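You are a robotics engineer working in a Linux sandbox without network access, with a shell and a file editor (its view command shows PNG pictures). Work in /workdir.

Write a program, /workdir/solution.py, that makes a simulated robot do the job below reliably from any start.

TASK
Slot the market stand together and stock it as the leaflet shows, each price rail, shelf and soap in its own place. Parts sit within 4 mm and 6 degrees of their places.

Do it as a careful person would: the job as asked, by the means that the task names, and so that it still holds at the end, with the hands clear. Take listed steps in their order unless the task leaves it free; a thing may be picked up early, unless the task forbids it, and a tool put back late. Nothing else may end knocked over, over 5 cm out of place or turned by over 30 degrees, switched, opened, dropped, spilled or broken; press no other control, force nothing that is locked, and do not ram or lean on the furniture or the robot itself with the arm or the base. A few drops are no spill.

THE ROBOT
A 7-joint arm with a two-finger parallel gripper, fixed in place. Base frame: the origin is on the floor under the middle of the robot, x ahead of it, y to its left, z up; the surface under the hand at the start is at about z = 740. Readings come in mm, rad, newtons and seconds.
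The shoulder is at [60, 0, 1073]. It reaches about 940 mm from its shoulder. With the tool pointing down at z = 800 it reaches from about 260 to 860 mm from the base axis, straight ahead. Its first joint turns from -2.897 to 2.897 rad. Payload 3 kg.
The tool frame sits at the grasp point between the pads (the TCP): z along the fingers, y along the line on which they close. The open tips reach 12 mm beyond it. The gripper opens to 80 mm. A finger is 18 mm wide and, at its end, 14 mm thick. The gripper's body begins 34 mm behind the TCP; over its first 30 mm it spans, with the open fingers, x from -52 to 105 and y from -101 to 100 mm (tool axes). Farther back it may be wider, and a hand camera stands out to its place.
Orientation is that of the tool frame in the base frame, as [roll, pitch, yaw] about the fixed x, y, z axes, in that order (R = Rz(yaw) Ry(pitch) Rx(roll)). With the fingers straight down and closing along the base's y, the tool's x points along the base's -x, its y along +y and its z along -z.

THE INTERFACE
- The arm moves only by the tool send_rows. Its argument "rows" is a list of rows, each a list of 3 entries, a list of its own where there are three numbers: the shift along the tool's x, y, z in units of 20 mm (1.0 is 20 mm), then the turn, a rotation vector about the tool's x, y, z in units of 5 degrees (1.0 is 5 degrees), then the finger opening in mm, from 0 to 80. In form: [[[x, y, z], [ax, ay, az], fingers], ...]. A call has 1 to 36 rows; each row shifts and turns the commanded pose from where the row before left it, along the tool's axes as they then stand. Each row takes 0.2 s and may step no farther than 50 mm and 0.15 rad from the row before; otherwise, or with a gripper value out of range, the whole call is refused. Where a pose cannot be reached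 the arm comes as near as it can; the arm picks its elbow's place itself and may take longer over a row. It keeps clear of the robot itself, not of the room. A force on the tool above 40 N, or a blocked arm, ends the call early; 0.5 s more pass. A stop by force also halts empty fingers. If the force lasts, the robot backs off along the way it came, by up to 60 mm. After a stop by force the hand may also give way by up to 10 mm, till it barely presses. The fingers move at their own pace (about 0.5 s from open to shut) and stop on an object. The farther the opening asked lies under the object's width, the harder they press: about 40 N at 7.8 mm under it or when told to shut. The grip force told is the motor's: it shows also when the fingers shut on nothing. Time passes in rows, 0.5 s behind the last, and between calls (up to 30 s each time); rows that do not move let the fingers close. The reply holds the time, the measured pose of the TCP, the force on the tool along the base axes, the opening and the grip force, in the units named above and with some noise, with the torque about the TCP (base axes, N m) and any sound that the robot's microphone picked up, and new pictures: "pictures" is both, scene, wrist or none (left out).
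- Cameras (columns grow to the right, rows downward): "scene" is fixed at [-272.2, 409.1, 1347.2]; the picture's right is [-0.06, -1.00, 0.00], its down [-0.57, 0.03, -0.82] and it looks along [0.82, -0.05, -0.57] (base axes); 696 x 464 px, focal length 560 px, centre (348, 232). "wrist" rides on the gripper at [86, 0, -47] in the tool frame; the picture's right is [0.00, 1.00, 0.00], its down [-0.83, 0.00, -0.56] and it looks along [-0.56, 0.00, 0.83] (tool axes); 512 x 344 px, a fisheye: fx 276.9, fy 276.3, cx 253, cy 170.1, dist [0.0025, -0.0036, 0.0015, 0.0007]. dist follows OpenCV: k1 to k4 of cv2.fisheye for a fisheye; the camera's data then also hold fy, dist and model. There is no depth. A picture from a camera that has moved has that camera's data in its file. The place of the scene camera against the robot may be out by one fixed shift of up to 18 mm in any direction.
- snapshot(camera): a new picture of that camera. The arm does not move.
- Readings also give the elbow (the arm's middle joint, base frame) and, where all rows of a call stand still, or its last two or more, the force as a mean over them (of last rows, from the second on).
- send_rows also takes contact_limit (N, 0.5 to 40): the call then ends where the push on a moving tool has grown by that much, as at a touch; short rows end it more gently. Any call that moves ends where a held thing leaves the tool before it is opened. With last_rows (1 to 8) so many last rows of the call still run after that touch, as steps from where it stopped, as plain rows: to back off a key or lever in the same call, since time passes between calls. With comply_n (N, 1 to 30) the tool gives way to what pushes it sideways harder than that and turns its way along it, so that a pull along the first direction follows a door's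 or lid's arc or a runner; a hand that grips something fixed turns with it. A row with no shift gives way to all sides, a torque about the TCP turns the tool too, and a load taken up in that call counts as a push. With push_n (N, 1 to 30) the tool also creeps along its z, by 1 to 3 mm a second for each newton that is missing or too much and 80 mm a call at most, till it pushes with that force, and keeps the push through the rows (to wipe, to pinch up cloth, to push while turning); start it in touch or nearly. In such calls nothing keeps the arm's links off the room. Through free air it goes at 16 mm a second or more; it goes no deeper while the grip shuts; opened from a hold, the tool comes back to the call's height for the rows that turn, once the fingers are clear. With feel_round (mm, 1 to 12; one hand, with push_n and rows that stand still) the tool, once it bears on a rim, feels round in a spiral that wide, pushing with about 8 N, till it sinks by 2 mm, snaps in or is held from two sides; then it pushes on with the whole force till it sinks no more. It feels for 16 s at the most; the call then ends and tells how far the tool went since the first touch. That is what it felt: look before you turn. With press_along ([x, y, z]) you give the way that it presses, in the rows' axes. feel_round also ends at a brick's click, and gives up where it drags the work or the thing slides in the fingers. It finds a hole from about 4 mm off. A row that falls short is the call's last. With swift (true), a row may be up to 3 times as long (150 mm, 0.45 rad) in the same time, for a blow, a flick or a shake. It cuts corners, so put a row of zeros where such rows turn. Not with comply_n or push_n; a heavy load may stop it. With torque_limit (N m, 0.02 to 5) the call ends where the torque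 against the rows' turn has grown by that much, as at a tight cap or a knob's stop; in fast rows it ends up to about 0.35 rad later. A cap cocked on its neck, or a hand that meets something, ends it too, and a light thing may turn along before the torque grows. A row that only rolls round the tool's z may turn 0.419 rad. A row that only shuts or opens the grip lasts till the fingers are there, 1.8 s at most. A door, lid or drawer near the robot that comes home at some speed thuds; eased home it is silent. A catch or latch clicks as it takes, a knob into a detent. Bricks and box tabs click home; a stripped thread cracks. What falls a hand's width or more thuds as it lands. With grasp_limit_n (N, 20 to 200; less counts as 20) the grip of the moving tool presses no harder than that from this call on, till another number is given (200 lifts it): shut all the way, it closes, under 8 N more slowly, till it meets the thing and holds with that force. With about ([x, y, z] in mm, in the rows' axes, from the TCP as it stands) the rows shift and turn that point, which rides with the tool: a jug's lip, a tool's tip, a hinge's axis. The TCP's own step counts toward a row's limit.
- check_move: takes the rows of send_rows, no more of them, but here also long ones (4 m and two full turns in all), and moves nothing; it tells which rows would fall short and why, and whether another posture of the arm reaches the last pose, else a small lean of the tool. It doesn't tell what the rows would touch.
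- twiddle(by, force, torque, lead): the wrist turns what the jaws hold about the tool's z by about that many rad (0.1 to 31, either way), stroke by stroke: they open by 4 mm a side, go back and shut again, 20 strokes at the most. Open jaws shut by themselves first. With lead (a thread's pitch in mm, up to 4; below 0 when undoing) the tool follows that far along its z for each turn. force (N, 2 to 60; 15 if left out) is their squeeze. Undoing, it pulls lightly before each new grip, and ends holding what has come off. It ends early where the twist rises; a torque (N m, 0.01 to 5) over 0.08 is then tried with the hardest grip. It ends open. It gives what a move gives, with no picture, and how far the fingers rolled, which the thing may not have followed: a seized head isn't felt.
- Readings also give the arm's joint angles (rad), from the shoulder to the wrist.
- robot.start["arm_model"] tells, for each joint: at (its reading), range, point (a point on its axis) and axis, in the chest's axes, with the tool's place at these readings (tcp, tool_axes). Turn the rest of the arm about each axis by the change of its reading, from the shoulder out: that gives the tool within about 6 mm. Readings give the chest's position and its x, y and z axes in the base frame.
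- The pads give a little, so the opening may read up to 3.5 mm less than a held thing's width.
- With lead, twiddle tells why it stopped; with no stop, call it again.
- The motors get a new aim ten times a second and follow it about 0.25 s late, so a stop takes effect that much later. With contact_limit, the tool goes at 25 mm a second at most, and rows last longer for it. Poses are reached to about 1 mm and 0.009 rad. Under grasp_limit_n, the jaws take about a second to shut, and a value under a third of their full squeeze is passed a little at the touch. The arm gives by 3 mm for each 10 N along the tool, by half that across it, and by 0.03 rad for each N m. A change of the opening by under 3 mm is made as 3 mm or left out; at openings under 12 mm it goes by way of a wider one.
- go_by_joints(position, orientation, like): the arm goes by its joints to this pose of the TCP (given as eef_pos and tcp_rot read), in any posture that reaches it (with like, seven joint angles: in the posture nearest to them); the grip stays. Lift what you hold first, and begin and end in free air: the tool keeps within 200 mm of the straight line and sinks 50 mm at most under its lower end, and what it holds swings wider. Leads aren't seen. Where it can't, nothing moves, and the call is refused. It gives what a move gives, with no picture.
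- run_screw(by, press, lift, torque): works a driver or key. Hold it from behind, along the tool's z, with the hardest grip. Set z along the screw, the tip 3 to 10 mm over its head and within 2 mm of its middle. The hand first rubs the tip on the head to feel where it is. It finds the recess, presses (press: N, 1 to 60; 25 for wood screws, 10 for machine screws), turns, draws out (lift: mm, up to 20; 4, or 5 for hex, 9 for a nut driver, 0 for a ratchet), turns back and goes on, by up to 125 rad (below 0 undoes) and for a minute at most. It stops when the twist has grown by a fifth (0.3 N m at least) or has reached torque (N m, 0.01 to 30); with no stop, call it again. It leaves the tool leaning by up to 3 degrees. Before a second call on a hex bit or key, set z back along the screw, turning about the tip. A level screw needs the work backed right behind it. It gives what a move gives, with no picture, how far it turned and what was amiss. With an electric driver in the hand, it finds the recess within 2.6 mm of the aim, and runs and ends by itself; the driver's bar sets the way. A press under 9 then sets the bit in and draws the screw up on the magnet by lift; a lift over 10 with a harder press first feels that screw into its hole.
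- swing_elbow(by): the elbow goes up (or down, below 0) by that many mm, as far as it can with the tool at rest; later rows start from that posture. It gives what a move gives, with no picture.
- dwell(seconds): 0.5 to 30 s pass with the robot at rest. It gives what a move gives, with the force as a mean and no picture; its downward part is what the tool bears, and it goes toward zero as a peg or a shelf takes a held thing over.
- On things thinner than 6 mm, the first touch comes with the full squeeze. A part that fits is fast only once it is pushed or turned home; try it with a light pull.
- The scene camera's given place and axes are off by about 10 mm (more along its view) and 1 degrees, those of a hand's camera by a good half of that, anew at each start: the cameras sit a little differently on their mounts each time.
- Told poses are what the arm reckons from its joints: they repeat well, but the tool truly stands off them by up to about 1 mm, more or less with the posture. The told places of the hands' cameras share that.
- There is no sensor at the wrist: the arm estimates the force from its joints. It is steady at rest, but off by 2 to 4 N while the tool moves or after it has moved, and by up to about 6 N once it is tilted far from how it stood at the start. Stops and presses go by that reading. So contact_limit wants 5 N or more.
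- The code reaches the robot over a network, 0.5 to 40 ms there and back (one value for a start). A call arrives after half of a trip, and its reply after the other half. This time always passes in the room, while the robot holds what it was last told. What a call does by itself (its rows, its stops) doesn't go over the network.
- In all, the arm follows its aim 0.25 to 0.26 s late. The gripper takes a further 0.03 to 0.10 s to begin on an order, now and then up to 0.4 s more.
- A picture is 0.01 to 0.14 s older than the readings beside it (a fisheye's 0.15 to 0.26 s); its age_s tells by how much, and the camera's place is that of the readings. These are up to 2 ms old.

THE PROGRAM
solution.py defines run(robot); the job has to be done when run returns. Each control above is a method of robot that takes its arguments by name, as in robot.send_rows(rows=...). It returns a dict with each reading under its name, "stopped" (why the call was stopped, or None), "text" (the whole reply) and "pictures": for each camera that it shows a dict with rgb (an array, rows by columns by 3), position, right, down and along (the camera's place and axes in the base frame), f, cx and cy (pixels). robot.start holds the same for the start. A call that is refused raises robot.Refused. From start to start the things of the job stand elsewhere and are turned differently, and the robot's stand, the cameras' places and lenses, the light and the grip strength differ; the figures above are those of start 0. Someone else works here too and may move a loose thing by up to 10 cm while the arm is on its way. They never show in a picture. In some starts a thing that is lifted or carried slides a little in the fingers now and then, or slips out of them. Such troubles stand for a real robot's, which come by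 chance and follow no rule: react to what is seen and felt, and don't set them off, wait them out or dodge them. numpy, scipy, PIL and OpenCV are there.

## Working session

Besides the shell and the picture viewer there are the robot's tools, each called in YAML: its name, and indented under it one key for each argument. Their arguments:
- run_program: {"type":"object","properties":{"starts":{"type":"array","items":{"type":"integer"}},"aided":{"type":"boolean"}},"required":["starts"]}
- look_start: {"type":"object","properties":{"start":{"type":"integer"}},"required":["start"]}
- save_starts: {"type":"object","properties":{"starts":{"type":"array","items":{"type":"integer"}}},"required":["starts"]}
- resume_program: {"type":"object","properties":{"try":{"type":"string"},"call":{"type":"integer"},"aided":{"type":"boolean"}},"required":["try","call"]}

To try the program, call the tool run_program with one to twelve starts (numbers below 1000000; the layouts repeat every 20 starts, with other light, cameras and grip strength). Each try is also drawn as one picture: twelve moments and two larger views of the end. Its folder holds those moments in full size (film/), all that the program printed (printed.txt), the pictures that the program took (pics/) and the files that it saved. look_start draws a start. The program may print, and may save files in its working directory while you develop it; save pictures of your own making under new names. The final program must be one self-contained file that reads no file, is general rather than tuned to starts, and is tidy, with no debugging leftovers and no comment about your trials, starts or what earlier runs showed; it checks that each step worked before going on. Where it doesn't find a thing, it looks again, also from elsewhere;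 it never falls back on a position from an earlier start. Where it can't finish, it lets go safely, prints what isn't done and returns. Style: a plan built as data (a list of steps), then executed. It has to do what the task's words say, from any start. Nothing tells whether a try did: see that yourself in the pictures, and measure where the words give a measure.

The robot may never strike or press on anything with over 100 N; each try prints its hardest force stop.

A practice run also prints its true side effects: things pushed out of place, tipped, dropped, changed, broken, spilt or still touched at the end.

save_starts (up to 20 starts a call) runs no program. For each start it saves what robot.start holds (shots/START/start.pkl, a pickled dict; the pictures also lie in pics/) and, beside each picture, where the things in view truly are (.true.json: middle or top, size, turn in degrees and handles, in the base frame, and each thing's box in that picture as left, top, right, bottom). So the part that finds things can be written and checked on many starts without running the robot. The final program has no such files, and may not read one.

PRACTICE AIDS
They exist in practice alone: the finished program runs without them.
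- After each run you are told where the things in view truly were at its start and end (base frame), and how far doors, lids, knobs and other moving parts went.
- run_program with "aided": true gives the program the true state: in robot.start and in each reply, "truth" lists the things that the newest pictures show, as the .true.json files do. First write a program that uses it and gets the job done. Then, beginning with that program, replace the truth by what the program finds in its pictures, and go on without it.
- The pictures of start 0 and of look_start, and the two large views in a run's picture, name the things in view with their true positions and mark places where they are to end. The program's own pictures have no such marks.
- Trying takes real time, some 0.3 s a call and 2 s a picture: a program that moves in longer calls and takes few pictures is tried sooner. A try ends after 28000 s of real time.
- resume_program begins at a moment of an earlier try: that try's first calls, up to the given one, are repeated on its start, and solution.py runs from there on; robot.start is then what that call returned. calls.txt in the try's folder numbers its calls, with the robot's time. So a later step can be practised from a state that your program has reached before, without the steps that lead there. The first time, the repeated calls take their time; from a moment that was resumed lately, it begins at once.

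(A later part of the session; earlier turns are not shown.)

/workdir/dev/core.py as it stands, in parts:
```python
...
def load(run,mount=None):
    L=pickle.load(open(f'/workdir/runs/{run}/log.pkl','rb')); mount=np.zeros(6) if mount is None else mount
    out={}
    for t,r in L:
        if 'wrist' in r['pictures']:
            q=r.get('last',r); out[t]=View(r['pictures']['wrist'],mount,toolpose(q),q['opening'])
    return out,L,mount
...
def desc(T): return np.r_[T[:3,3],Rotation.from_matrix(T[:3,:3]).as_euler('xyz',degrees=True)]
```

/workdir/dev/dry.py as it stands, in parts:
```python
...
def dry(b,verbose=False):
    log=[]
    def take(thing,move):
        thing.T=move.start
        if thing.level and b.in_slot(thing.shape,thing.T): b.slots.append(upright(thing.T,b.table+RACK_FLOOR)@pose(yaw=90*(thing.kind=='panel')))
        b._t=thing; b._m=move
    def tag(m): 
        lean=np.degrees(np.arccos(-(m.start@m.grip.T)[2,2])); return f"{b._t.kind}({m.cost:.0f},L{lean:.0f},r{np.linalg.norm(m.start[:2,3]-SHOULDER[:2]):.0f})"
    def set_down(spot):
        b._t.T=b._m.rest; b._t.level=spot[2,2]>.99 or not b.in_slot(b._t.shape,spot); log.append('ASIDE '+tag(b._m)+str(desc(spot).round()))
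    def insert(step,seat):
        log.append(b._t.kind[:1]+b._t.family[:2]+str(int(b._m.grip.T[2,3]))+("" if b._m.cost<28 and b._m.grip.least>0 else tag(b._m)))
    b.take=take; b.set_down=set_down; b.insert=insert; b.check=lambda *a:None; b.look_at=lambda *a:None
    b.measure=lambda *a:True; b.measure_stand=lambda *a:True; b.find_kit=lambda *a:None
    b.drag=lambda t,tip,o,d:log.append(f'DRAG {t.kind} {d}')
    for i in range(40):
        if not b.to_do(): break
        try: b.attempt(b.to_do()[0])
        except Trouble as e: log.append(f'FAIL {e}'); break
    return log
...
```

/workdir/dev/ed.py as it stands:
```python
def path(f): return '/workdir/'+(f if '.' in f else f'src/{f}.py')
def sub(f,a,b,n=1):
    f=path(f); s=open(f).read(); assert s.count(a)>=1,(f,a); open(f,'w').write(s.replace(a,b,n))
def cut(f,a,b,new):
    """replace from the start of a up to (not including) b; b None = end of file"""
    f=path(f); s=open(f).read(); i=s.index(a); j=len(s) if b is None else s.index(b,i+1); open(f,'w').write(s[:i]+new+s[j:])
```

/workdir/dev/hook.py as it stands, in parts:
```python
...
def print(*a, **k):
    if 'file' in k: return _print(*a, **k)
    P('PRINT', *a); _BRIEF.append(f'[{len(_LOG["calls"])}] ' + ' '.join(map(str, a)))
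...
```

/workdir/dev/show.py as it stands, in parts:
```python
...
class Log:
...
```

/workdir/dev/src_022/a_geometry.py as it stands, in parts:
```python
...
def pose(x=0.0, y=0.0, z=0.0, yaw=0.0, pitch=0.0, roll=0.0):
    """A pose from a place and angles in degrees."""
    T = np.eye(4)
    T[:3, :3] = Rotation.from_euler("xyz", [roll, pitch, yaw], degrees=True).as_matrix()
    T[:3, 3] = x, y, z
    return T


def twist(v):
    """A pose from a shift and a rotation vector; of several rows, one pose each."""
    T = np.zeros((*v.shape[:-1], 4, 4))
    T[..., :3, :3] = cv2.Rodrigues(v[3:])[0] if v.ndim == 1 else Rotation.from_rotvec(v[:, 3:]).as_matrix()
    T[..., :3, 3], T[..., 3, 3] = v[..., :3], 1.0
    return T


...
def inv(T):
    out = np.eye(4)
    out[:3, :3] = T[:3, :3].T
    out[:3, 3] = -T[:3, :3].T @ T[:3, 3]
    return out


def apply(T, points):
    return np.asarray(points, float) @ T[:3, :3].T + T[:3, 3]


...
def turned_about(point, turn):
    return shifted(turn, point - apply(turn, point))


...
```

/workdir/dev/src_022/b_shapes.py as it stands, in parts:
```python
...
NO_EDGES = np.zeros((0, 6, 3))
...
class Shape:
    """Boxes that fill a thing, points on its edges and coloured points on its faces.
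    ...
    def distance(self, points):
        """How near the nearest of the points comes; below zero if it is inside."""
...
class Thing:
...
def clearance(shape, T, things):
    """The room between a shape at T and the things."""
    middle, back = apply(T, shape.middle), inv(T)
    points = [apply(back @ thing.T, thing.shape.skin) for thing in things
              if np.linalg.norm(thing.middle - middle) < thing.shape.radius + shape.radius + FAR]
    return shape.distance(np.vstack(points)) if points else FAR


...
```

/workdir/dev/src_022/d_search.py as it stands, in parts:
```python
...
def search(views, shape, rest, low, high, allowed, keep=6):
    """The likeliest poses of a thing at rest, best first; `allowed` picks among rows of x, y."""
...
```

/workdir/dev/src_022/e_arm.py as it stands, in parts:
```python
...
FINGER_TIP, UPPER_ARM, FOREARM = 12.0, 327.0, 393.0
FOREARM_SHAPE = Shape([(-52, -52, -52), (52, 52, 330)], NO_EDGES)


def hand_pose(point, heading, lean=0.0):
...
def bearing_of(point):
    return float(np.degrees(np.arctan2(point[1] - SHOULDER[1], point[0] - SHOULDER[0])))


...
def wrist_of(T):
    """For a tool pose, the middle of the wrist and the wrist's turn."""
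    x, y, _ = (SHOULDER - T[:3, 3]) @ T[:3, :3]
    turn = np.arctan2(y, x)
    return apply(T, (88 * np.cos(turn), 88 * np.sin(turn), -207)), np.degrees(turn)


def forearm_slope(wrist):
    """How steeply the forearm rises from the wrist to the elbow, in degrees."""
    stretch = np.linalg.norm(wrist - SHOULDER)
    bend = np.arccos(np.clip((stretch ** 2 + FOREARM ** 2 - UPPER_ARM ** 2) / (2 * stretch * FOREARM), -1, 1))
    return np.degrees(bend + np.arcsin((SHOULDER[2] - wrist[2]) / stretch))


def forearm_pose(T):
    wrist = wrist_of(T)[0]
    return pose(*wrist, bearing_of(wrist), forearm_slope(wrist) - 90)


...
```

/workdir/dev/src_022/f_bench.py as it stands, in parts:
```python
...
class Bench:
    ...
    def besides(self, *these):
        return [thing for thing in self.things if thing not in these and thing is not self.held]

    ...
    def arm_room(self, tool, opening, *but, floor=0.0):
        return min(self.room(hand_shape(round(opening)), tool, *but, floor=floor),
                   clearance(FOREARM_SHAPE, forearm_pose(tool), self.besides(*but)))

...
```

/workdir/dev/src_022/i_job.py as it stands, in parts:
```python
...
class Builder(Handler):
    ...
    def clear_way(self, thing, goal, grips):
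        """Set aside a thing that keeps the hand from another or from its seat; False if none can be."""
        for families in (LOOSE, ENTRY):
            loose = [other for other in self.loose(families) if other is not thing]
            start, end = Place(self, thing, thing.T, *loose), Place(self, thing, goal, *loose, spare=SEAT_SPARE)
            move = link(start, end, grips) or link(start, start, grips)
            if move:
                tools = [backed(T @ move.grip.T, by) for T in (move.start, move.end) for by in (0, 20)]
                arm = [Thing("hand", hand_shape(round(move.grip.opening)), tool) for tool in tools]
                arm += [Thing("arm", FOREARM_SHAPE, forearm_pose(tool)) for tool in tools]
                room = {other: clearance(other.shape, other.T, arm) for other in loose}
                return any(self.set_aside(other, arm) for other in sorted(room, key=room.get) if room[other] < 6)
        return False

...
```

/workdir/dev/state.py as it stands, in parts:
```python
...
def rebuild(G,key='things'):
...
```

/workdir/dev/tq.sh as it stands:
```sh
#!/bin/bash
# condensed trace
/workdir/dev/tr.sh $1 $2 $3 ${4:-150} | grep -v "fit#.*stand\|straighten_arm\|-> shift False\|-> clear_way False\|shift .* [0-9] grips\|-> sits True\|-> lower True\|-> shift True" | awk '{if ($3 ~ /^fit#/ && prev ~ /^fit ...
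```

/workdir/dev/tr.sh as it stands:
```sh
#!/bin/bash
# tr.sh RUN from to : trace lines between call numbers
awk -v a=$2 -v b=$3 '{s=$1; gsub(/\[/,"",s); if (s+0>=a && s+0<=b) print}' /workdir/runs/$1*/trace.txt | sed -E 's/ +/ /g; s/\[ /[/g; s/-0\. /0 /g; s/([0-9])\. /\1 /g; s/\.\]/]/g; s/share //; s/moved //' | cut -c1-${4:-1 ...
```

```bash
cd /workdir/dev; cat t50.py; python t50.py 023_start81 506 507 508 509; sed -n 507,510p ../runs/023_start81/calls.txt | cut -c1-400; cat show.py | head -60; ls ../runs/023_start81/film
```

```text
from state import *
G=Log(sys.argv[1]); C=G.L['calls']
for i in map(int,sys.argv[2:]):
    n,k,r=C[i]
    if 'eef_pos' not in r: continue
    T=pose(*r['eef_pos'],*np.degrees(r['tcp_rot'])[::-1])
    print(i,n,len(k.get('rows',[])),'polar',to_polar(T).round(),'turn',round(wrist_of(T)[1]),'rm',round(reach_margin(T)),'J',np.degrees(r['joint angles']).round())
506 send_rows 7 polar [771.  14. 798.  15. -22.  -0.] turn 18 rm 86 J [ 31.  56. -21.  83.  47.  27. -45.]
507 send_rows 24 polar [756.  19. 840.  -5. -22.   0.] turn -6 rm 85 J [ 47.  52. -31.  91.  45.  26. -21.]
508 send_rows 5 polar [756.  19. 859.  -5. -22.   0.] turn -6 rm 88 J [ 47.  50. -32.  92.  44.  27. -20.]
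509 send_rows 9 polar [771.  14. 818.  15. -22.   0.] turn 18 rm 90 J [ 31.  54. -21.  84.  45.  28. -44.]
507 776.4 s send_rows
508 778.7 s send_rows
509 780.2 s send_rows
510 784.2 s send_rows
"""python dev/show.py RUN [fN | vN | fN:x0,y0,x1,y1]... -> v/show.png   (fN/gN: first/last view's overlay of fit N; vN: plain view)"""
import sys,glob,pickle
sys.path.insert(0,'/workdir/dev')
from core import *
class Log:
    def __init__(s,run):
        s.dir=sorted(glob.glob(f'/workdir/runs/{run}*'))[0]; s.L=pickle.load(open(s.dir+'/log.pkl','rb')); s.mount=s.L['mount']; s._v={}
    def shot(s,shot):
        if 'at' not in shot: return shot
        with open(s.dir+'/shots.pkl','rb') as f: f.seek(shot['at']); return pickle.load(f)
    def view(s,n):
        if n not in s._v:
            shot,tool,op,call=s.L['views'][n]; shot=s.shot(shot); w=shot.get('model')=='fisheye'; v=View(shot,s.mount if w else s.L['scene_mount'],tool,op); classify(v,s.L['tint'] if w else table_tint([v])); v.n=n; s._v[n]=v
        return s._v[n]
    def fit(s,n):
        f=s.L['fits'][n]
        shape=SHAPES[f['name']] if f['name']!='stand' else Shape(f['shape'][0],f['shape'][1].astype(float))
        views=[s.view(i).from_tool() if f['hand'] else s.view(i) for i in f['views']]
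        others=[Thing(k,Shape(b,np.zeros((0,6,3))),T) for k,T,b in f['others']]
        return f,shape,views,others
if __name__=='__main__':
    G=Log(sys.argv[1]); ims=[]; cols=2; sc=2
    for a in sys.argv[2:]:
        if a.startswith('c='): cols=int(a[2:]); continue
        if a.startswith('s='): sc=int(a[2:]); continue
        crop=None
        if ':' in a: a,c=a.split(':'); crop=[int(x) for x in c.split(',')]
        if a[0]=='v': im=overlay(G.view(int(a[1:])),[],sc=sc,crop=crop)
        else:
            f,shape,views,others=G.fit(int(a[1:])); im=overlay(views[0 if a[0]=='f' else -1],[(shape,f['T'],others)],sc=sc,crop=crop)
        cv2.putText(im,a,(5,20),0,0.7,(0,255,255),2); ims.append(im)
    mont(ims,'/workdir/v/show.png',min(cols,len(ims)),1)
00_0s.png
01_108s.png
02_229s.png
03_369s.png
04_572s.png
05_675s.png
06_785s.png
07_932s.png
08_1054s.png
09_1166s.png
10_1230s.png
11_1332s.png
```

```bash
cd /workdir/dev; cat > t63.py <<'EOF'
"""forearm: model vs. truth from elbow reading"""
from state import *
G=Log(sys.argv[1]); C=G.L['calls']; b=rebuild(G)
for i in map(int,sys.argv[2:]):
    n,k,r=C[i]
    T=pose(*r['eef_pos'],*np.degrees(r['tcp_rot'])[::-1]); F=forearm_pose(T); w=F[:3,3]
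    el=np.array(r['elbow']) if 'elbow' in r else None
    print(i,'wrist',w.round(),'model elbow',apply(F,(0,0,393)).round(),'elbow',el,{t.kind:round(clearance(FOREARM_SHAPE,F,[t])) for t in b.things if t.kind in('sign','panel','leaflet')})
print(C[507][2].keys()); print([(t.kind,desc(t.T).round()) for t in b.things if t.kind in('sign','leaflet')])
EOF
python t63.py 023_start81 506 507 508
```

```text
506 wrist [659. 132. 958.] model elbow [ 355.   65. 1198.] elbow [ 337.   132.1 1184.9] {'panel': 30, 'sign': 30, 'leaflet': 30}
507 wrist [623. 198. 998.] model elbow [ 327.   94. 1236.] elbow [ 291.   184.  1211.8] {'panel': 30, 'sign': 30, 'leaflet': 30}
508 wrist [ 623.  198. 1018.] model elbow [ 321.   92. 1247.] elbow [ 285.9  181.9 1223.1] {'panel': 30, 'sign': 30, 'leaflet': 30}
dict_keys(['stopped', 'text', 'time_s', 'eef_pos', 'tcp_rot', 'force', 'torque', 'opening', 'finger_force', 'joint angles', 'elbow', "joints allow a turn about the tool's z of", 'the forearm leant on something, up to 13 N', 'chest position', 'chest axes', 'stops so far', 'stopped in row 8'])
[('sign', array([616., 384., 900.,   0.,   0.,  54.])), ('leaflet', array([683., 612., 786.,  60.,   0., -45.]))]
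```

View /workdir/runs/023_start81/film/06_785s.png

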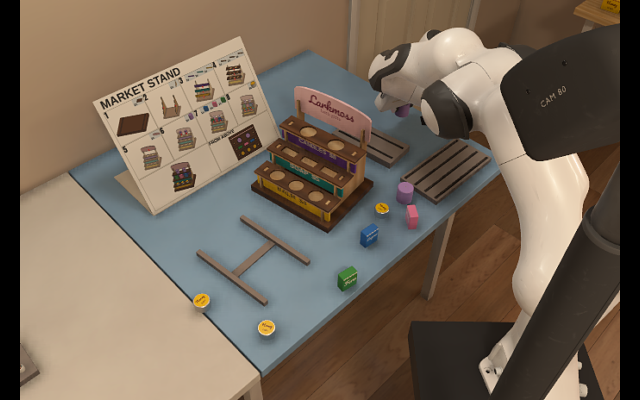

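```bash
cd /workdir/dev; cat > t64.py <<'EOF'
import glob,pickle,re,sys
for d in sorted(glob.glob('/workdir/runs/01[4-9]_*')+glob.glob('/workdir/runs/0[2-9]*')):
    if len(sys.argv)>1 and sys.argv[1] not in d: continue
    try: L=pickle.load(open(d+'/log.pkl','rb'))
    except Exception as e: continue
    ev=[(i,k) for i,(n,a,r) in enumerate(L['calls']) for k in r if re.search('leant|touch|rub|brush|bump',k) and 'stopped' not in k]
    if ev: print(d[-11:],ev[:6])
EOF
python t64.py; grep -n "def hand_shape" -A16 ../src/b_shapes.py; grep -n "def clearance" -A22 ../src/b_shapes.py; python - <<'EOF'
import pickle,glob,numpy as np
s=pickle.load(open(sorted(glob.glob('/workdir/shots/*/start.pkl'))[0],'rb')); print(s['arm_model'])
EOF
```

```text
014_start33 [(97, 'the tool went since the first touch'), (372, 'the tool went since the first touch'), (453, 'the tool went since the first touch'), (614, 'the tool went since the first touch')]
014_start38 [(112, 'the tool went since the first touch'), (442, 'the tool went since the first touch')]
014_start39 [(446, 'the tool went since the first touch'), (567, 'the tool went since the first touch')]
014_start40 [(171, 'the tool went since the first touch'), (327, 'the tool went since the first touch'), (365, 'the tool went since the first touch'), (376, 'the tool went since the first touch')]
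014_start41 [(161, 'the tool went since the first touch')]
014_start44 [(132, 'the tool went since the first touch')]
014_start45 [(380, 'the tool went since the first touch')]
014_start46 [(57, 'the tool went since the first touch'), (98, 'the tool went since the first touch'), (337, 'the tool went since the first touch'), (458, 'the tool went since the first touch')]
014_start49 [(57, 'the tool went since the first touch')]
014_start52 [(313, 'the tool went since the first touch'), (434, 'the tool went since the first touch'), (637, 'the tool went since the first touch')]
015_start42 [(57, 'the tool went since the first touch'), (293, 'the tool went since the first touch'), (414, 'the tool went since the first touch')]
015_start43 [(137, 'the tool went since the first touch'), (148, 'the tool went since the first touch')]
015_start47 [(687, 'the tool went since the first touch')]
015_start48 [(57, 'the tool went since the first touch'), (173, 'the tool went since the first touch'), (374, 'the tool went since the first touch'), (577, 'the tool went since the first touch'), (618, 'the tool went since the first touch')]
015_start50 [(77, 'the tool went since the first touch'), (118, 'the tool went since the first touch'), (314, 'the tool went since the first touch'), (408, 'the tool went since the first touch'), (449, 'the tool went since the first touch'), (674, 'the tool went since the first touch')]
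015_start51 [(102, 'the tool went since the first touch'), (524, 'the tool went since the first touch')]
015_start53 [(97, 'the tool went since the first touch'), (614, 'the tool went since the first touch')]
015_start54 [(97, 'the tool went since the first touch'), (428, 'the tool went since the first touch'), (551, 'the tool went since the first touch'), (592, 'the tool went since the first touch')]
015_start55 [(77, 'the tool went since the first touch'), (233, 'the tool went since the first touch'), (556, 'the tool went since the first touch'), (637, 'the tool went since the first touch')]
015_start56 [(57, 'the tool went since the first touch'), (98, 'the tool went since the first touch'), (419, 'the tool went since the first touch'), (569, 'the tool went since the first touch'), (650, 'the tool went since the first touch')]
017_start46 [(97, 'the tool went since the first touch'), (415, 'the tool went since the first touch')]
017_start47 [(114, 'the tool went since the first touch'), (155, 'the tool went since the first touch'), (311, 'the tool went since the first touch'), (322, 'the tool went since the first touch'), (496, 'the tool went since the first touch'), (617, 'the tool went since the first touch')]
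017_start51 [(434, 'the tool went since the first touch'), (639, 'the tool went since the first touch')]
017_start52 [(414, 'the tool went since the first touch')]
017_start53 [(652, 'the tool went since the first touch')]
017_start56 [(173, 'the tool went since the first touch'), (255, 'the tool went since the first touch'), (418, 'the tool went since the first touch'), (499, 'the tool went since the first touch'), (540, 'the tool went since the first touch')]
017_start57 [(838, 'the tool went since the first touch')]
017_start60 [(152, 'the tool went since the first touch'), (228, 'the tool went since the first touch'), (429, 'the tool went since the first touch'), (550, 'the tool went since the first touch')]
020_start60 [(72, 'the tool went since the first touch')]
021_start59 [(76, 'the tool went since the first touch'), (308, 'the tool went since the first touch')]
021_start61 [(161, 'the tool went since the first touch'), (479, 'the tool went since the first touch'), (642, 'the tool went since the first touch')]
021_start62 [(498, 'the tool went since the first touch')]
021_start64 [(409, 'the tool went since the first touch')]
021_start65 [(412, 'the tool went since the first touch'), (533, 'the tool went since the first touch'), (614, 'the tool went since the first touch')]
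021_start66 [(57, 'the tool went since the first touch'), (98, 'the tool went since the first touch'), (215, 'the tool went since the first touch'), (297, 'the tool went since the first touch'), (418, 'the tool went since the first touch'), (762, 'the tool went since the first touch')]
021_start67 [(606, 'the tool went since the first touch')]
021_start78 [(173, 'the forearm leant on something, up to 45 N'), (174, 'the forearm leant on something, up to 11 N')]
022_start59 [(76, 'the tool went since the first touch'), (117, 'the tool went since the first touch'), (193, 'the tool went since the first touch'), (451, 'the tool went since the first touch')]
022_start63 [(410, 'the tool went since the first touch')]
022_start64 [(92, 'the tool went since the first touch'), (288, 'the tool went since the first touch'), (574, 'the tool went since the first touch')]
022_start68 [(212, 'the tool went since the first touch'), (253, 'the tool went since the first touch'), (294, 'the tool went since the first touch'), (456, 'the tool went since the first touch')]
022_start71 [(148, 'the tool went since the first touch'), (189, 'the tool went since the first touch'), (366, 'the tool went since the first touch'), (509, 'the tool went since the first touch')]
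022_start72 [(103, 'the tool went since the first touch'), (144, 'the tool went since the first touch'), (304, 'the tool went since the first touch'), (465, 'the tool went since the first touch'), (588, 'the tool went since the first touch'), (629, 'the tool went since the first touch')]
022_start73 [(57, 'the tool went since the first touch'), (98, 'the tool went since the first touch'), (654, 'the tool went since the first touch')]
022_start74 [(57, 'the tool went since the first touch'), (98, 'the tool went since the first touch'), (425, 'the tool went since the first touch'), (466, 'the tool went since the first touch'), (671, 'the tool went since the first touch'), (712, 'the tool went since the first touch')]
022_start75 [(77, 'the tool went since the first touch'), (474, 'the tool went since the first touch'), (677, 'the tool went since the first touch')]
022_start76 [(57, 'the tool went since the first touch'), (173, 'the tool went since the first touch'), (215, 'the tool went since the first touch'), (496, 'the tool went since the first touch'), (617, 'the tool went since the first touch')]
023_start77 [(427, 'the tool went since the first touch')]
023_start79 [(76, 'the tool went since the first touch'), (117, 'the tool went since the first touch'), (446, 'the tool went since the first touch'), (593, 'the tool went since the first touch'), (634, 'the tool went since the first touch'), (675, 'the tool went since the first touch')]
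023_start81 [(86, 'the tool went since the first touch'), (239, 'the tool went since the first touch'), (507, 'the forearm leant on something, up to 13 N')]
023_start83 [(414, 'the tool went since the first touch'), (603, 'the tool went since the first touch'), (648, 'the tool went since the first touch'), (689, 'the tool went since the first touch')]
023_start84 [(447, 'the tool went since the first touch')]
023_start85 [(143, 'the tool went since the first touch'), (256, 'the tool went since the first touch'), (457, 'the tool went since the first touch'), (701, 'the tool went since the first touch')]
023_start86 [(172, 'the tool went since the first touch'), (214, 'the tool went since the first touch')]
023_start87 [(365, 'the tool went since the first touch'), (526, 'the tool went since the first touch'), (636, 'the tool went since the first touch'), (647, 'the tool went since the first touch'), (727, 'the tool went since the first touch'), (768, 'the tool went since the first touch')]
316:def hand_shape(opening):
317-    """The gripper in the tool frame: body, cameras, wrist and fingers."""
318-    boxes = [[(-22, -101, -60), (22, 101, -34)], [(-32, -103, -125), (32, 103, -60)],
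319-             [(-55, -48, -125), (-22, 48, -52)], [(68, -17, -75), (106, 17, -33)],
320-             [(32, -10, -125), (90, 10, -75)], [(-65, -65, -300), (65, 65, -125)]]
321-    for side in (-1, 1):
322-        for inner, outer, half, z0, z1 in ((0, 14, 9, -8, 12), (5, 20, 10, -15, -8), (8, 27, 11, -34, -15)):
323-            y0, y1 = sorted((side * (opening / 2 + inner), side * (opening / 2 + outer)))
324-            boxes.append([(-half, y0, z0), (half, y1, z1)])
325-    return Shape(boxes, NO_EDGES)
326-
327-
328-@dataclass(eq=False)
329-class Thing:
330-    kind: str
331-    shape: Shape
332-    T: np.ndarray
345:def clearance(shape, T, things):
346-    """The room between a shape at T and the things."""
347-    middle, back = apply(T, shape.middle), inv(T)
348-    points = [apply(back @ thing.T, thing.shape.skin) for thing in things
349-              if np.linalg.norm(thing.middle - middle) < thing.shape.radius + shape.radius + FAR]
350-    return shape.distance(np.vstack(points)) if points else FAR
351-
352-
353-def overlap(shape, T, things):
354-    """The share of a shape's core at T that lies within the things."""
355-    core, inside = apply(T, (shape.skin + shape.middle) / 2), False
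356-    for thing in things:
357-        points = apply(inv(thing.T), core)[:, None]
358-        inside |= ((points > thing.shape.boxes[:, 0]) & (points < thing.shape.boxes[:, 1])).all(-1).any(-1)
359-    return float(np.mean(inside))
360-
361-
{'at': [0.96936, -0.01292, 0.0007, 2.2246, -0.00035, 0.92956, 0.9704], 'range': [[-2.86234, 2.86234], [-1.72788, 1.72788], [-2.86234, 2.86234], [0.10472, 3.03687], [-2.86234, 2.86234], [-0.57596, 3.12414], [-3.64774, 2.07694]], 'point': [[60.0, 0.0, 0.0], [60.0, 0.0, 0.0], [57.7, -3.4, 316.0], [104.3, 64.7, 317.0], [306.2, 359.3, 153.6], [306.2, 359.3, 153.6], [356.0, 431.9, 46.6]], 'axis': [[0.0, 0.0, 1.0], [-0.8245, 0.5658, 0.0], [-0.0073, -0.0107, 0.9999], [-0.8249, 0.5653, 0.0], [0.4532, 0.6612, -0.5978], [-0.825, 0.5652, -0.0002], [0.0004, 0.0002, -1.0]], 'slides': [False, False, False, False, False, False, False], 'tcp': [356.0, 431.9, -53.4], 'tool_axes': [[-1.0, 0.0003, -0.0004], [0.0003, 1.0, 0.0002], [0.0004, 0.0002, -1.0]]}
```

```bash
cd /workdir/dev; sed -i "s/re.search('leant|touch|rub|brush|bump',k)/'leant' in k/" t64.py; ./tq.sh 021_start78 150 190 170; python t50.py 021_start78 171 172 173 174 175; cat > t65.py <<'EOF'
"""link 5 from the joints vs. the model"""
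from state import *
import pickle,glob
M=pickle.load(open(sorted(glob.glob('/workdir/shots/*/start.pkl'))[0],'rb'))['arm_model']
def link5(q):
    T=np.eye(4)
    for j in range(5):
        p=np.array(M['point'][j])+(0,0,1073); T=T@turned_about(p,twist(np.r_[0,0,0,np.array(M['axis'][j])*(q[j]-M['at'][j])]))
    z=-np.array(M['axis'][4]); y=np.array(M['axis'][5]); F=np.eye(4); F[:3,:3]=np.c_[np.cross(y,z),y,z]; F[:3,3]=np.array(M['point'][4])+(0,0,1073)
    return T@F
if __name__=='__main__':
  G=Log(sys.argv[1]); C=G.L['calls']; b=rebuild(G)
  for i in map(int,sys.argv[2:]):
    r=C[i][2]; T=pose(*r['eef_pos'],*np.degrees(r['tcp_rot'])[::-1]); F=link5(r['joint angles'])
    print(i,'true',desc(F).round(),'model',desc(forearm_pose(T)).round())
    for t in b.things:
        if t.kind in('sign','panel'):
            P=apply(inv(F)@t.T,t.shape.skin); d=np.linalg.norm(P-np.c_[0*P[:,0],P[:,1].clip(0,80),P[:,2].clip(0,120)],axis=1); print('   ',t.kind,P[d.argmin()].round(),round(d.min()))
EOF
python t65.py 021_start78 173 174; python t65.py 023_start81 507; grep -n "def distance" -A10 ../src/b_shapes.py; grep -n "def skin" -A8 ../src/b_shapes.py
```

```text
[154  feel TOUCH end-goal [0.3 -0.1 4.5] F [-1.8, 0.5, 1.6]
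[164  sits panel [v29]
[164  attempt tin rail
[164  clear_way tin rail [756.1 -54 762.1 0 0 -177.6] 4 grips
[164  set_aside sign [hand,hand,hand,hand,arm,arm,arm,arm]
[164  shift sign 10 grips [hand,hand,hand,hand,arm,arm,arm,arm]
[164  take sign 6.1 grip[-44 0 58 0 -20 0] [634.5 -447.6 744.9 -0.1 -0.1 -89.3]->[835.4 -433.3 760.1 0 0 -27.8]
[169  fit#23 sign [v30] 1.00 n 168 [0.2 0.5 0.3 -0.1 0 0 ]
[172  fit#24 sign [v30,v31] 1.00 n 289 [0 0.2 0.1 -0.1 0.1 0 ]
[174  feel TOUCH end-goal [4.4 0.7 12.5] F [-1.3, -0.1, 1.6]
[174  PRINT tin rail: the fingers met something on their way to the sign
[174  recover
[175  attempt tin rail
[175  clear_way tin rail [756.1 -54 762.1 0 0 -177.6] 4 grips
[175  set_aside sign [hand,hand,hand,hand,arm,arm,arm,arm]
[175  shift sign 10 grips [hand,hand,hand,hand,arm,arm,arm,arm]
[175  take sign 11.6 grip[44 0 72 0 -20 180] [634.7 -446.9 745.2 0.2 0.2 90.7]->[835.4 -433.3 760.1 0 0 152.2]
[182  fit#25 sign [v32] 1.00 n 137 [0.2 0.4 -0.1 0 0 0 ]
[185  fit#26 sign [v32,v33] 0.92 n 277 [0 0 -0.1 0 0 0 ]
[187  feel free end-goal [-0.6 -0.4 0.6] F [-1.3, 0.4, 0.9]
172 send_rows 2 polar [697. -35. 824. -55. -20.  -0.] turn -63 rm 44 J [  9.  55. -45.  99.  31.  33.  44.]
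173 send_rows 8 polar [705. -35. 816. -54. -20.   0.] turn -62 rm 45 J [  6.  56. -44.  97.  32.  32.  43.]
174 send_rows 5 polar [705. -35. 836. -54. -20.   0.] turn -62 rm 45 J [  8.  54. -45.  98.  31.  33.  43.]
175 send_rows 24 polar [ 489.  -35. 1130.    0.   -0.    0.] turn 0 rm 107 J [ 25. -22. -53. 123. -18.  71.  15.]
173 true [ 575. -271.  988.  -19.  -46.  -34.] model [ 557. -294.  995.    0.  -50.  -31.]
    panel [ 102.  259. -100.] 229
    panel [ -5. 113. -34.] 48
    sign [  5.  98. -14.] 23
174 true [ 576. -271. 1007.  -20.  -47.  -33.] model [ 558. -293. 1016.    0.  -52.  -30.]
    panel [  87.  262. -115.] 232
    panel [-19. 117. -47.] 63
    sign [ -3. 103. -25.] 34
507 true [ 618.  239. 1000.   12.  -46.  -15.] model [623. 198. 998.   0. -53.  19.]
    panel [-88.  47. -10.] 89
    panel [-41. 207. -94.] 163
    sign [-53.  97.   2.] 55
51:    def distance(self, points):
52-        """How near the nearest of the points comes; below zero if it is inside."""
53-        near = np.ascontiguousarray(points.T)
54-        near = near[:, (abs(near - self.middle[:, None]) < (self.high - self.middle + FAR)[:, None]).all(0)]
55-        if self.round:
56-            near = np.array([np.hypot(*near[:2]), 0 * near[0], near[2]])
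57-        low, high = self.boxes.transpose(1, 2, 0)[..., None]
58-        out = np.array([np.maximum(a - p, p - b) for p, a, b in zip(near, low, high)])
59-        deepest = out.max(0).min(initial=FAR)
60-        return float(deepest if deepest <= 0 else np.sqrt((np.maximum(out, 0) ** 2).sum(0).min(initial=FAR ** 2)))
61-
41:    def skin(self):
42-        points = np.vstack([box_skin(*box, max(5.0, self.radius / 30)) for box in self.boxes])
43-        if self.round:
44-            points[:, :2] = unit(points[:, :2]) * abs(points[:, :2]).max(1, keepdims=True)
45-        return np.vstack([points, self.boxes.mean(1)])
46-
47-    def shown_in(self, view, T):
48-        lying = self.round and abs(T[2, 2]) < 0.5
49-        return self.under if self.under and (lying or apply(inv(T), view.T[:3, 3])[2] < 0) else self
```

```bash
cd /workdir/dev; cat > t66.py <<'EOF'
from t65 import *
import re
rows=[]
for d in sorted(glob.glob('/workdir/runs/02[1-3]_*')):
    G=Log(d.split('/')[-1]); C=G.L['calls']; b=rebuild(G); tr=open(d+'/trace.txt').read()
    when={}
    for t in b.things:
        if t.seat is not None and t.kind in('panel','sign'):
            cs=[int(m) for m in re.findall(r'\[(\d+) \d+s\] sits '+t.kind+' ',tr)]
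            if cs: when[t]=cs[0 if t.kind=='sign' else 1]
    for i,(n,k,r) in enumerate(C):
        if 'joint angles' not in r or not k.get('rows') or not np.abs(np.array([x[0] for x in k['rows']])).any(): continue
        T=pose(*r['eef_pos'],*np.degrees(r['tcp_rot'])[::-1]); F=link5(r['joint angles']); W=T@pose(0,0,-207,wrist_of(T)[1])
        tip=apply(inv(W)@F,(0,80,0))
        ts=[t for t in when if when[t]<=i]
        if not ts: continue
        P=np.vstack([apply(t.T,t.shape.skin) for t in ts]); Q=apply(inv(F),P); d_=np.linalg.norm(Q-np.c_[0*Q[:,0],Q[:,1].clip(0,80),Q[:,2].clip(0,120)],axis=1).min()-53
        Pw=apply(inv(W),P); Pw=Pw[np.linalg.norm(Pw,axis=1)<300]
        rows.append((d[-11:],i,d_,tip,Pw if d_<90 else None,np.degrees(r['joint angles'])))
pickle.dump(rows,open('/tmp/t66.pkl','wb'))
tips=np.array([r[3] for r in rows]); print(len(rows),np.percentile(tips,[0,1,10,50,90,99,100],axis=0).round())
by={}
for r in rows:
    if r[2]<by.get(r[0],(0,0,999))[2]: by[r[0]]=r
for r in by.values():
    if r[2]<45: print(r[0],r[1],round(r[2]),r[3].round(),r[5].round())
EOF
timeout 560 python t66.py
```

```text
232 [[ 45.  28.  -1.]
 [ 47.  31.  -1.]
 [ 65.  59.  -0.]
 [ 87.  81.  -0.]
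 [103. 100.   0.]
 [115. 109.   1.]
 [116. 110.   1.]]
```

```bash
cd /workdir/dev; sed -i "s/s\\\\\] sits '/s\\\\] +sits '/" t66.py; grep -n "sits" t66.py | cut -c1-140; timeout 560 python t66.py
```

```text
9:            cs=[int(m) for m in re.findall(r'\[(\d+) \d+s\] +sits '+t.kind+' ',tr)]
10350 [[-108. -120.   -1.]
 [ -22.  -17.   -1.]
 [  50.   60.   -1.]
 [  83.   85.   -0.]
 [ 102.  107.    0.]
 [ 117.  119.    1.]
 [ 119.  120.    1.]]
021_start61 539 33 [ 23. 117.   0.] [  37.   30.  -17.  128.   54.   38. -144.]
021_start64 171 36 [ 56. 104.   1.] [ 55.  54. -37.  86.  37.  53. -49.]
021_start66 138 45 [ 57. 105.   0.] [ 43.  52. -34.  89.  35.  50. -28.]
021_start69 136 39 [ 55. 106.   1.] [ 52.  50. -36.  92.  36.  50. -28.]
021_start78 173 -5 [ 56. 105.  -1.] [  6.  56. -44.  97.  32.  32.  43.]
022_start63 173 32 [82. 86.  1.] [ 47.  37.  -6. 111.   6.  33.  -4.]
022_start64 172 35 [ 57. 105.   1.] [ 54.  54. -36.  86.  37.  53. -49.]
022_start71 387 12 [117.  19.  -0.] [  64.   68.    5.   63.  -63.   21. -103.]
022_start74 448 45 [85. 83. -0.] [  29.   52.   -4.   77.    3.   51. -191.]
023_start77 312 24 [116.  23.  -0.] [  66.   72.   11.   57.  -65.   24. -106.]
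023_start81 507 2 [ 41. 111.   1.] [ 47.  52. -31.  91.  45.  26. -21.]
023_start83 466 20 [74. 94. -0.] [ 71.  39. -31. 107.  15.  43. -84.]
023_start84 173 36 [76. 92.  1.] [ 39.  48. -16.  87.  15.  47. -38.]
```

```bash
cd /workdir/dev; cat > e30.py <<'EOF'
from ed import *
sub('e_arm','''FOREARM_SHAPE = Shape([(-52, -52, -52), (52, 52, 330)], NO_EDGES)
''','''FOREARM_SHAPE = Shape([(-52, -52, -52), (52, 52, 330)], NO_EDGES)
WRIST_SHAPE = Shape([[(-5, -60, -35), (165, 165, 35)], [(15, -40, -55), (145, 145, 55)]], NO_EDGES)
''')
sub('e_arm','''def forearm_pose(T):
    wrist = wrist_of(T)[0]
    return pose(*wrist, bearing_of(wrist), forearm_slope(wrist) - 90)
''','''def arm_links(T):
    """For a tool pose, the shapes and poses of the forearm and of the wrist, which bulges to the left."""
    wrist, turn = wrist_of(T)
    return [(FOREARM_SHAPE, pose(*wrist, bearing_of(wrist), forearm_slope(wrist) - 90)),
            (WRIST_SHAPE, T @ pose(0, 0, -207, turn))]
''')
sub('f_bench','''                   clearance(FOREARM_SHAPE, forearm_pose(tool), self.besides(*but)))''','''                   *(clearance(shape, T, self.besides(*but)) for shape, T in arm_links(tool)))''')
sub('i_job','''[Thing("arm", FOREARM_SHAPE, forearm_pose(tool)) for tool in tools]''','''[Thing("arm", *link) for tool in tools for link in arm_links(tool)]''')
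EOF
python e30.py; sed -i 's/Thing("arm", \*link) for tool in tools for link in arm_links(tool)/Thing("arm", shape, T) for tool in tools for shape, T in arm_links(tool)/' ../src/i_job.py; cd ..; python dev/build.py; cd dev; python - <<'EOF'
from state import *
rows=pickle.load(open('/tmp/t66.pkl','rb'))
out=[(r[0],r[1],round(r[2]),round(WRIST_SHAPE.distance(r[4]))) for r in rows if r[4] is not None and len(r[4])]
print([o for o in out if o[2]<25]); print([o for o in out if o[3]<5 and o[2]>=25])
EOF
R=$(ls -d ../runs/02[23]_* | xargs -n1 basename); (timeout 570 python dry.py $(echo "$R" | head -10) > /tmp/d1.txt 2>&1 &) ; timeout 560 python dry.py $(echo "$R" | tail -10) > /tmp/d2.txt 2>&1; sleep 5; cat /tmp/d1.txt /tmp/d2.txt | sed 's/\[[^]]*\]//g; s/ | /|/g' | cut -c1-330
```

```text
2362 lines
[('021_start78', 169, 22, 4), ('021_start78', 172, 1, -13), ('021_start78', 173, -5, -14), ('021_start78', 174, 10, -5), ('021_start78', 204, 24, 5), ('021_start78', 206, 22, 4), ('021_start78', 207, 23, 5), ('021_start78', 476, 19, -9), ('021_start78', 477, 20, -8), ('021_start78', 478, 20, -8), ('021_start78', 479, 18, -10), ('021_start78', 480, 19, -9), ('022_start71', 382, 19, 15), ('022_start71', 383, 16, 15), ('022_start71', 384, 15, 14), ('022_start71', 385, 16, 15), ('022_start71', 386, 15, 13), ('022_start71', 387, 12, 12), ('022_start71', 388, 24, 30), ('023_start77', 312, 24, 30), ('023_start81', 507, 2, -24), ('023_start81', 508, 17, -20), ('023_start81', 582, 24, 14), ('023_start81', 584, 24, 13), ('023_start81', 585, 23, 13), ('023_start81', 586, 24, 14), ('023_start83', 465, 20, -2), ('023_start83', 466, 20, -2)]
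[('021_start78', 185, 69, -4), ('021_start78', 186, 61, -12), ('021_start78', 187, 60, -13), ('021_start78', 188, 61, -13), ('021_start78', 189, 60, -13), ('021_start78', 190, 61, -12), ('021_start78', 193, 71, 3), ('021_start78', 205, 25, 4), ('021_start78', 475, 33, -2), ('022_start63', 173, 32, 3), ('022_start63', 174, 33, 4), ('023_start77', 171, 48, 2), ('023_start77', 172, 49, 3), ('023_start83', 173, 32, 4), ('023_start83', 174, 32, 3)]
022_start59 16s left 0 DRAG base 17|ppa128|ppa128|ASIDE sign(6,L20,r678)|tra24|sra24|cra24|tsh17|DRAG soap shelf 81|ssh17|csh14|ssi58|cca27|cca27|gso30|pso40|bso40|tti20|tti20|tti20
022_start63 14s left 0 ppa128|ppa128|ASIDE sign(6,L20,r630)|tra24|sra24|cra24|tsh17|ssh17|csh14|ssi58|cca27|cca27|gso30|pso40|bso40|tti20|tti20|tti20
022_start64 25s left 0 ASIDE blue soap(7,L15,r720)|ppa128|ppa128|ASIDE sign(4,L0,r571)|tra24|sra24|cra24|tsh17|ssh17|csh14|ssi57|cca27|cca27|gso30|pso40|bso40|tti20|tti20|tti20
022_start68 13s left 0 ppa128|ppa128|ASIDE sign(4,L0,r617)|tra24|sra24|cra24|tsh17|ssh17|csh14|ssi57|cca27|cca27|gso40|pso40|bso40|tti20|tti20|tti20
/workdir/dev/_sol.py:2055: UserWarning: Gimbal lock detected. Setting third angle to zero since it is not possible to uniquely determine all angles.
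  self.set_down(move.end)
Traceback (most recent call last):
  File "/workdir/dev/dry.py", line 27, in <module>
    log=dry(b); print(run,f'{time.time()-t0:.0f}s left',len(b.to_do()),'|'.join(log),flush=True)
  File "/workdir/dev/dry.py", line 21, in dry
    try: b.attempt(b.to_do())
         ~~~~~~~~~^^^^^^^^^^^^^^
  File "/workdir/dev/_sol.py", line 2167, in attempt
    if seat_free and self.shift(thing, grips) or self.clear_way(thing, part.T, grips):
                                                 ~~~~~~~~~~~~~~^^^^^^^^^^^^^^^^^^^^^^
  File "/workdir/dev/_sol.py", line 2092, in clear_way
    return any(self.set_aside(other, arm) for other in sorted(room, key=room.get) if room < 6)
  File "/workdir/dev/_sol.py", line 2092, in <genexpr>
    return any(self.set_aside(other, arm) for other in sorted(room, key=room.get) if room < 6)
               ~~~~~~~~~~~~~~^^^^^^^^^^^^
  File "/workdir/dev/_sol.py", line 2063, in set_aside
    return any(self.shift(thing, grips(thing.kind), keep_clear) for grips in (usual_grips, all_grips))
  File "/workdir/dev/_sol.py", line 2063, in <genexpr>
    return any(self.shift(thing, grips(thing.kind), keep_clear) for grips in (usual_grips, all_grips))
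               ~~~~~~~~~~^^^^^^^^^^^^^^^^^^^^^^^^^^^^^^^^^^^^^^
  File "/workdir/dev/_sol.py", line 2058, in shift
    self.find_again(thing)
    ~~~~~~~~~~~~~~~^^^^^^^
  File "/workdir/dev/_sol.py", line 1801, in find_again
    fit = self.fit_freely(thing, list(looks), near, far)
  File "/workdir/dev/_sol.py", line 1763, in fit_freely
    faded = 
                                       ~~~~~~~~~~~~~^^^^^^
  File "/workdir/dev/_sol.py", line 1233, in floor_in
    pixels = np.moveaxis(np.indices(view.rgb.shape), 0, -1)
                                    ^^^^^^^^
AttributeError: 'NoneType' object has no attribute 'rgb'
023_start77 16s left 0 ppa128|ppa128|ASIDE sign(3,L0,r554)|tra24|sra24|cra24|tsh17|DRAG soap shelf 66|ssh17|csh14|ssi57|cca27|cca27|gso30|pso40|bso40|tti20|tti20|tti20
023_start79 14s left 0 DRAG base 17|ppa128|ppa128|ASIDE sign(6,L20,r677)|tra24|sra24|cra24|tsh17|DRAG soap shelf 81|ssh17|csh14|ssi58|cca27|cca27|gso30|pso40|bso40|tti20|tti20|tti20
023_start80 16s left 0 ASIDE candle(14,L22,r859)|ppa128|ppa128|ASIDE sign(4,L0,r674)|tra24|sra24|cra24|tsh17|ssh17|csh14|ssi57|cca27|cca27|gso40|pso40|bso40|tti20|tti20|tti20
023_start81 17s left 0 ppa128|ASIDE candle(26,L52,r861)|ppa128|ASIDE sign(3,L0,r612)|tra24|sra24|cra24|tsh17|ssh17|csh14|ssi57|cca27|cca27|gso30|pso40|bso40|tti20|tti20|tti20
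023_start82 15s left 0 ppa128|ppa128|ASIDE sign(6,L20,r573)|tra24|sra24|cra24|tsh17|ssh17|csh14|ssi72|cca27|cca27|gso30|pso40|bso40|tti20|tti20|tti20
023_start83 15s left 0 ppa128|ppa128|ASIDE sign(6,L20,r629)|tra24|sra24|cra24|tsh17|ssh17|csh14|ssi58|cca27|cca27|gso30|pso40|bso40|tti20|tti20|tti20
023_start84 23s left 0 ASIDE blue soap(8,L15,r722)|ppa128|ppa128|ASIDE sign(4,L0,r572)|tra24|sra24|cra24|tsh17|ssh17|csh14|ssi57|cca27|cca27|gso30|pso40|bso40|tti20|tti20|tti20
023_start85 14s left 0 ppa128|ppa128|ASIDE sign(3,L0,r616)|tra24|sra24|cra24|tsh17|ssh17|csh14|ssi57|cca27|cca27|gso40|pso40|bso40|tti20|tti20|tti20
023_start86 14s left 0 ppa128|ppa128|ASIDE sign(4,L0,r590)|tra24|sra24|cra24|tsh17|ssh17|csh14|ssi57|cca27|cca27|gso40|pso40|bso40|tti20|tti20|tti20
023_start87 13s left 0 DRAG base 57|ppa128|ppa128|ASIDE sign(6,L20,r664)|tra24|sra24|cra24|tsh17|DRAG soap shelf 76|ssh17|csh14|ssi58|cca27|cca27|gso30|pso40|bso40|tti20|tti20|tti20
```

```bash
cd /workdir/dev; sed -i 's/    b.measure=lambda/    b.find_again=lambda t:log.append("FIND")\n    b.measure=lambda/' dry.py; (timeout 560 python -W ignore dry.py 022_start72 022_start73 022_start74 022_start75 022_start76 021_start78 021_start65 021_start70 021_start69 021_start66 > /tmp/d1.txt 2>&1 &) ; timeout 500 python -W ignore dry.py 022_start71 2>&1 | cut -c1-900; ./tq.sh 022_start71 160 440 170 | grep "take\|drag\|set_down"; sleep 100; cat /tmp/d1.txt | sed 's/\[[^]]*\]//g; s/ | /|/g' | cut -c1-330
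```

```text
022_start71 16s left 0 ppa128 | ppa128 | ASIDE sign(17,L35,r617)[800. 447. 857. 151.  90.   0.] | FIND | tra24 | sra24 | cra24 | tsh17 | DRAG soap shelf 56 | ssh17 | csh14 | ssi72 | cca27 | cca27 | gso30 | pso40 | bso40 | tti20 | tti20 | tti20
[176  set_down [796.6 444.9 856.7 151.4 90 0 ]
[216  take tin rail 7.1 grip[37 0 24 0 0 180] [575.7 197.6 744.8 0 0 -55.6]->[540.4 455.2 762.7 0 0 -147.5]
[256  take soap rail 5.3 grip[37 0 24 0 0 180] [602.7 216.2 744.7 0 0 -55.6]->[512.3 499 802.7 0 0 -147.5]
[296  take candle rail 5.2 grip[-37 0 24 0 0 0] [548.6 178.8 744.7 0 0 124.4]->[484.7 542.7 842.7 0 0 32.4]
[336  take tin shelf 9.2 grip[0 -21 18 0 0 180] [321.9 724.5 755.3 0 0.1 -47.4]->[531.6 468.9 796.7 0 0 32.4]
[380  drag soap shelf [378.2 776.2 760.6 0 0 -47.4] 0 56
[390  take soap shelf 5.9 grip[0 -18 18 0 0 180] [343.6 744.4 755 0 0 -47.4]->[504.7 513.7 836.7 0 0 31.1]
[432  take candle shelf 6.6 grip[-37 0 14 0 0 0] [263 670.1 755.4 0 0 132.6]->[477.4 558.3 876.7 0 0 31.2]
022_start72 16s left 0 ppa128|ppa128|ASIDE sign(3,L0,r567)|tra24|sra24|cra24|tsh17|ssh17|csh14|ssi57|cca27|cca27|gso30|pso40|bso40|tti20|tti20|tti20
022_start73 15s left 0 ppa128|ppa128|ASIDE sign(6,L20,r694)|tra24|sra24|cra24|tsh17|ssh17|csh14|ssi58|cca27|cca27|gso30|pso40|bso40|tti20|tti20|tti20
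022_start74 14s left 0 ppa128|ppa128|ASIDE sign(4,L0,r595)|tra24|sra24|cra24|tsh17|DRAG soap shelf 41|ssh17|csh14|ssi57|cca27|cca27|gso40|pso40|bso40|tti20|tti20|tti20
022_start75 15s left 0 DRAG base 42|ppa128|ppa128|ASIDE sign(4,L0,r642)|tra24|sra24|cra24|tsh17|ssh17|csh14|ssi57|cca27|cca27|gso40|pso40|bso40|tti20|tti20|tti20
022_start76 14s left 0 ppa128|ppa88|ASIDE sign(5,L0,r790)|tra24|sra24|cra24|tsh17|ssh17|csh14|ssi57|cca27|cca27|gso40|pso40|bso40|tti20|tti20|tti20
021_start78 20s left 0 ASIDE pink soap(4,L15,r552)|DRAG base 32|ppa128|ppa128|ASIDE sign(5,L0,r728)|tra24|sra24|cra24|tsh17|DRAG soap shelf 36|ssh17|csh14|ssi57|cca27|cca27|gso30|pso40|bso40|tti20|tti20|tti20
021_start65 14s left 0 ppa128|ppa128|ASIDE sign(3,L0,r616)|tra24|sra24|cra24|tsh17|ssh17|csh14|ssi57|cca27|cca27|gso40|pso40|bso40|tti20|tti20|tti20
```

```bash
cd /workdir/dev; python show.py 023_start83 s=1 c=3 f94 f97 g97 f81 f95 g212; ./tq.sh 023_start83 425 446 150 | tail -8; ./tq.sh 023_start83 466 520 150 | head -24
```

```text
[425  attempt candle
[425  take candle 6.4 grip[0 0 28 0 -22 90] [410.8 295.1 739.8 0 0 14.1]->[442.3 490 880.5 0 0 40.2]
[430  fit#77 candle [v77] 0.89 n 95 [0.2 0 0.2 0 0 -0.1]
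[433  fit#78 candle [v77,v78] 0.88 n 187 [0 -0.6 0.4 0 0 0.7]
[435  feel free end-goal [0.1 -0.1 0 ] F [0.1, -1.1, 1.7]
[441  grip (0, 25) -> 39.8 20.3 F [0.6, -0.4, 1.0]
[442  insert candle [-42 39 140.4 0 0 0 ]
[446  fit#79 candle HELD [v79,v80] 0.46 n 29 [8.7 0 -8.9 0 -6.6 0 ]
[466  feel TOUCH end-goal [1.8 -2.5 85.2] F [3.5, -1.6, 4.6]
[471  find_again candle
[482  fit#105 candle [v87,v88,v89] 0.94 n 289 [0.1 0.1 -1.7 0.6 -0.5 12.4]
[491  fit#108 candle [v90,v91,v92] 0.87 n 274 [0 0 0 0.1 -0.1 0.2]
[491  attempt candle
[491  take candle 9.7 grip[0 0 28 0 0 90] [735.7 235.6 740 0 0 -15 ]->[441.8 489.7 880.5 0 0 -139.6]
[498  fit#111 candle [v93] 0.95 n 99 [0.2 -0.5 0.1 0 0 -0.1]
[501  fit#112 candle [v93,v94] 0.94 n 196 [-0.1 0.1 0.1 0 0 0.2]
[503  feel free end-goal [-0.1 -0.2 -0.6] F [0.1, 0.6, 2.6]
[509  grip (0, 25) -> 39.8 20.7 F [0.5, 0.8, 2.5]
[510  insert candle [-42 39 140.4 0 0 180 ]
[514  fit#113 candle HELD [v95,v96] 0.47 n 47 [0.3 0.2 0.5 0.1 -0.4 0 ]
[515  feel free end-goal [0.7 -0.2 -0.5] F [1.5, 0.6, 2.3]
[518  fit#129 candle HELD [v97,v98] 0.17 n 9 [-0.4 0 -9.6 0 3.1 0 ]
[518  lower [441.8 489.3 880.5 0 0 -139.6] 4.0
```

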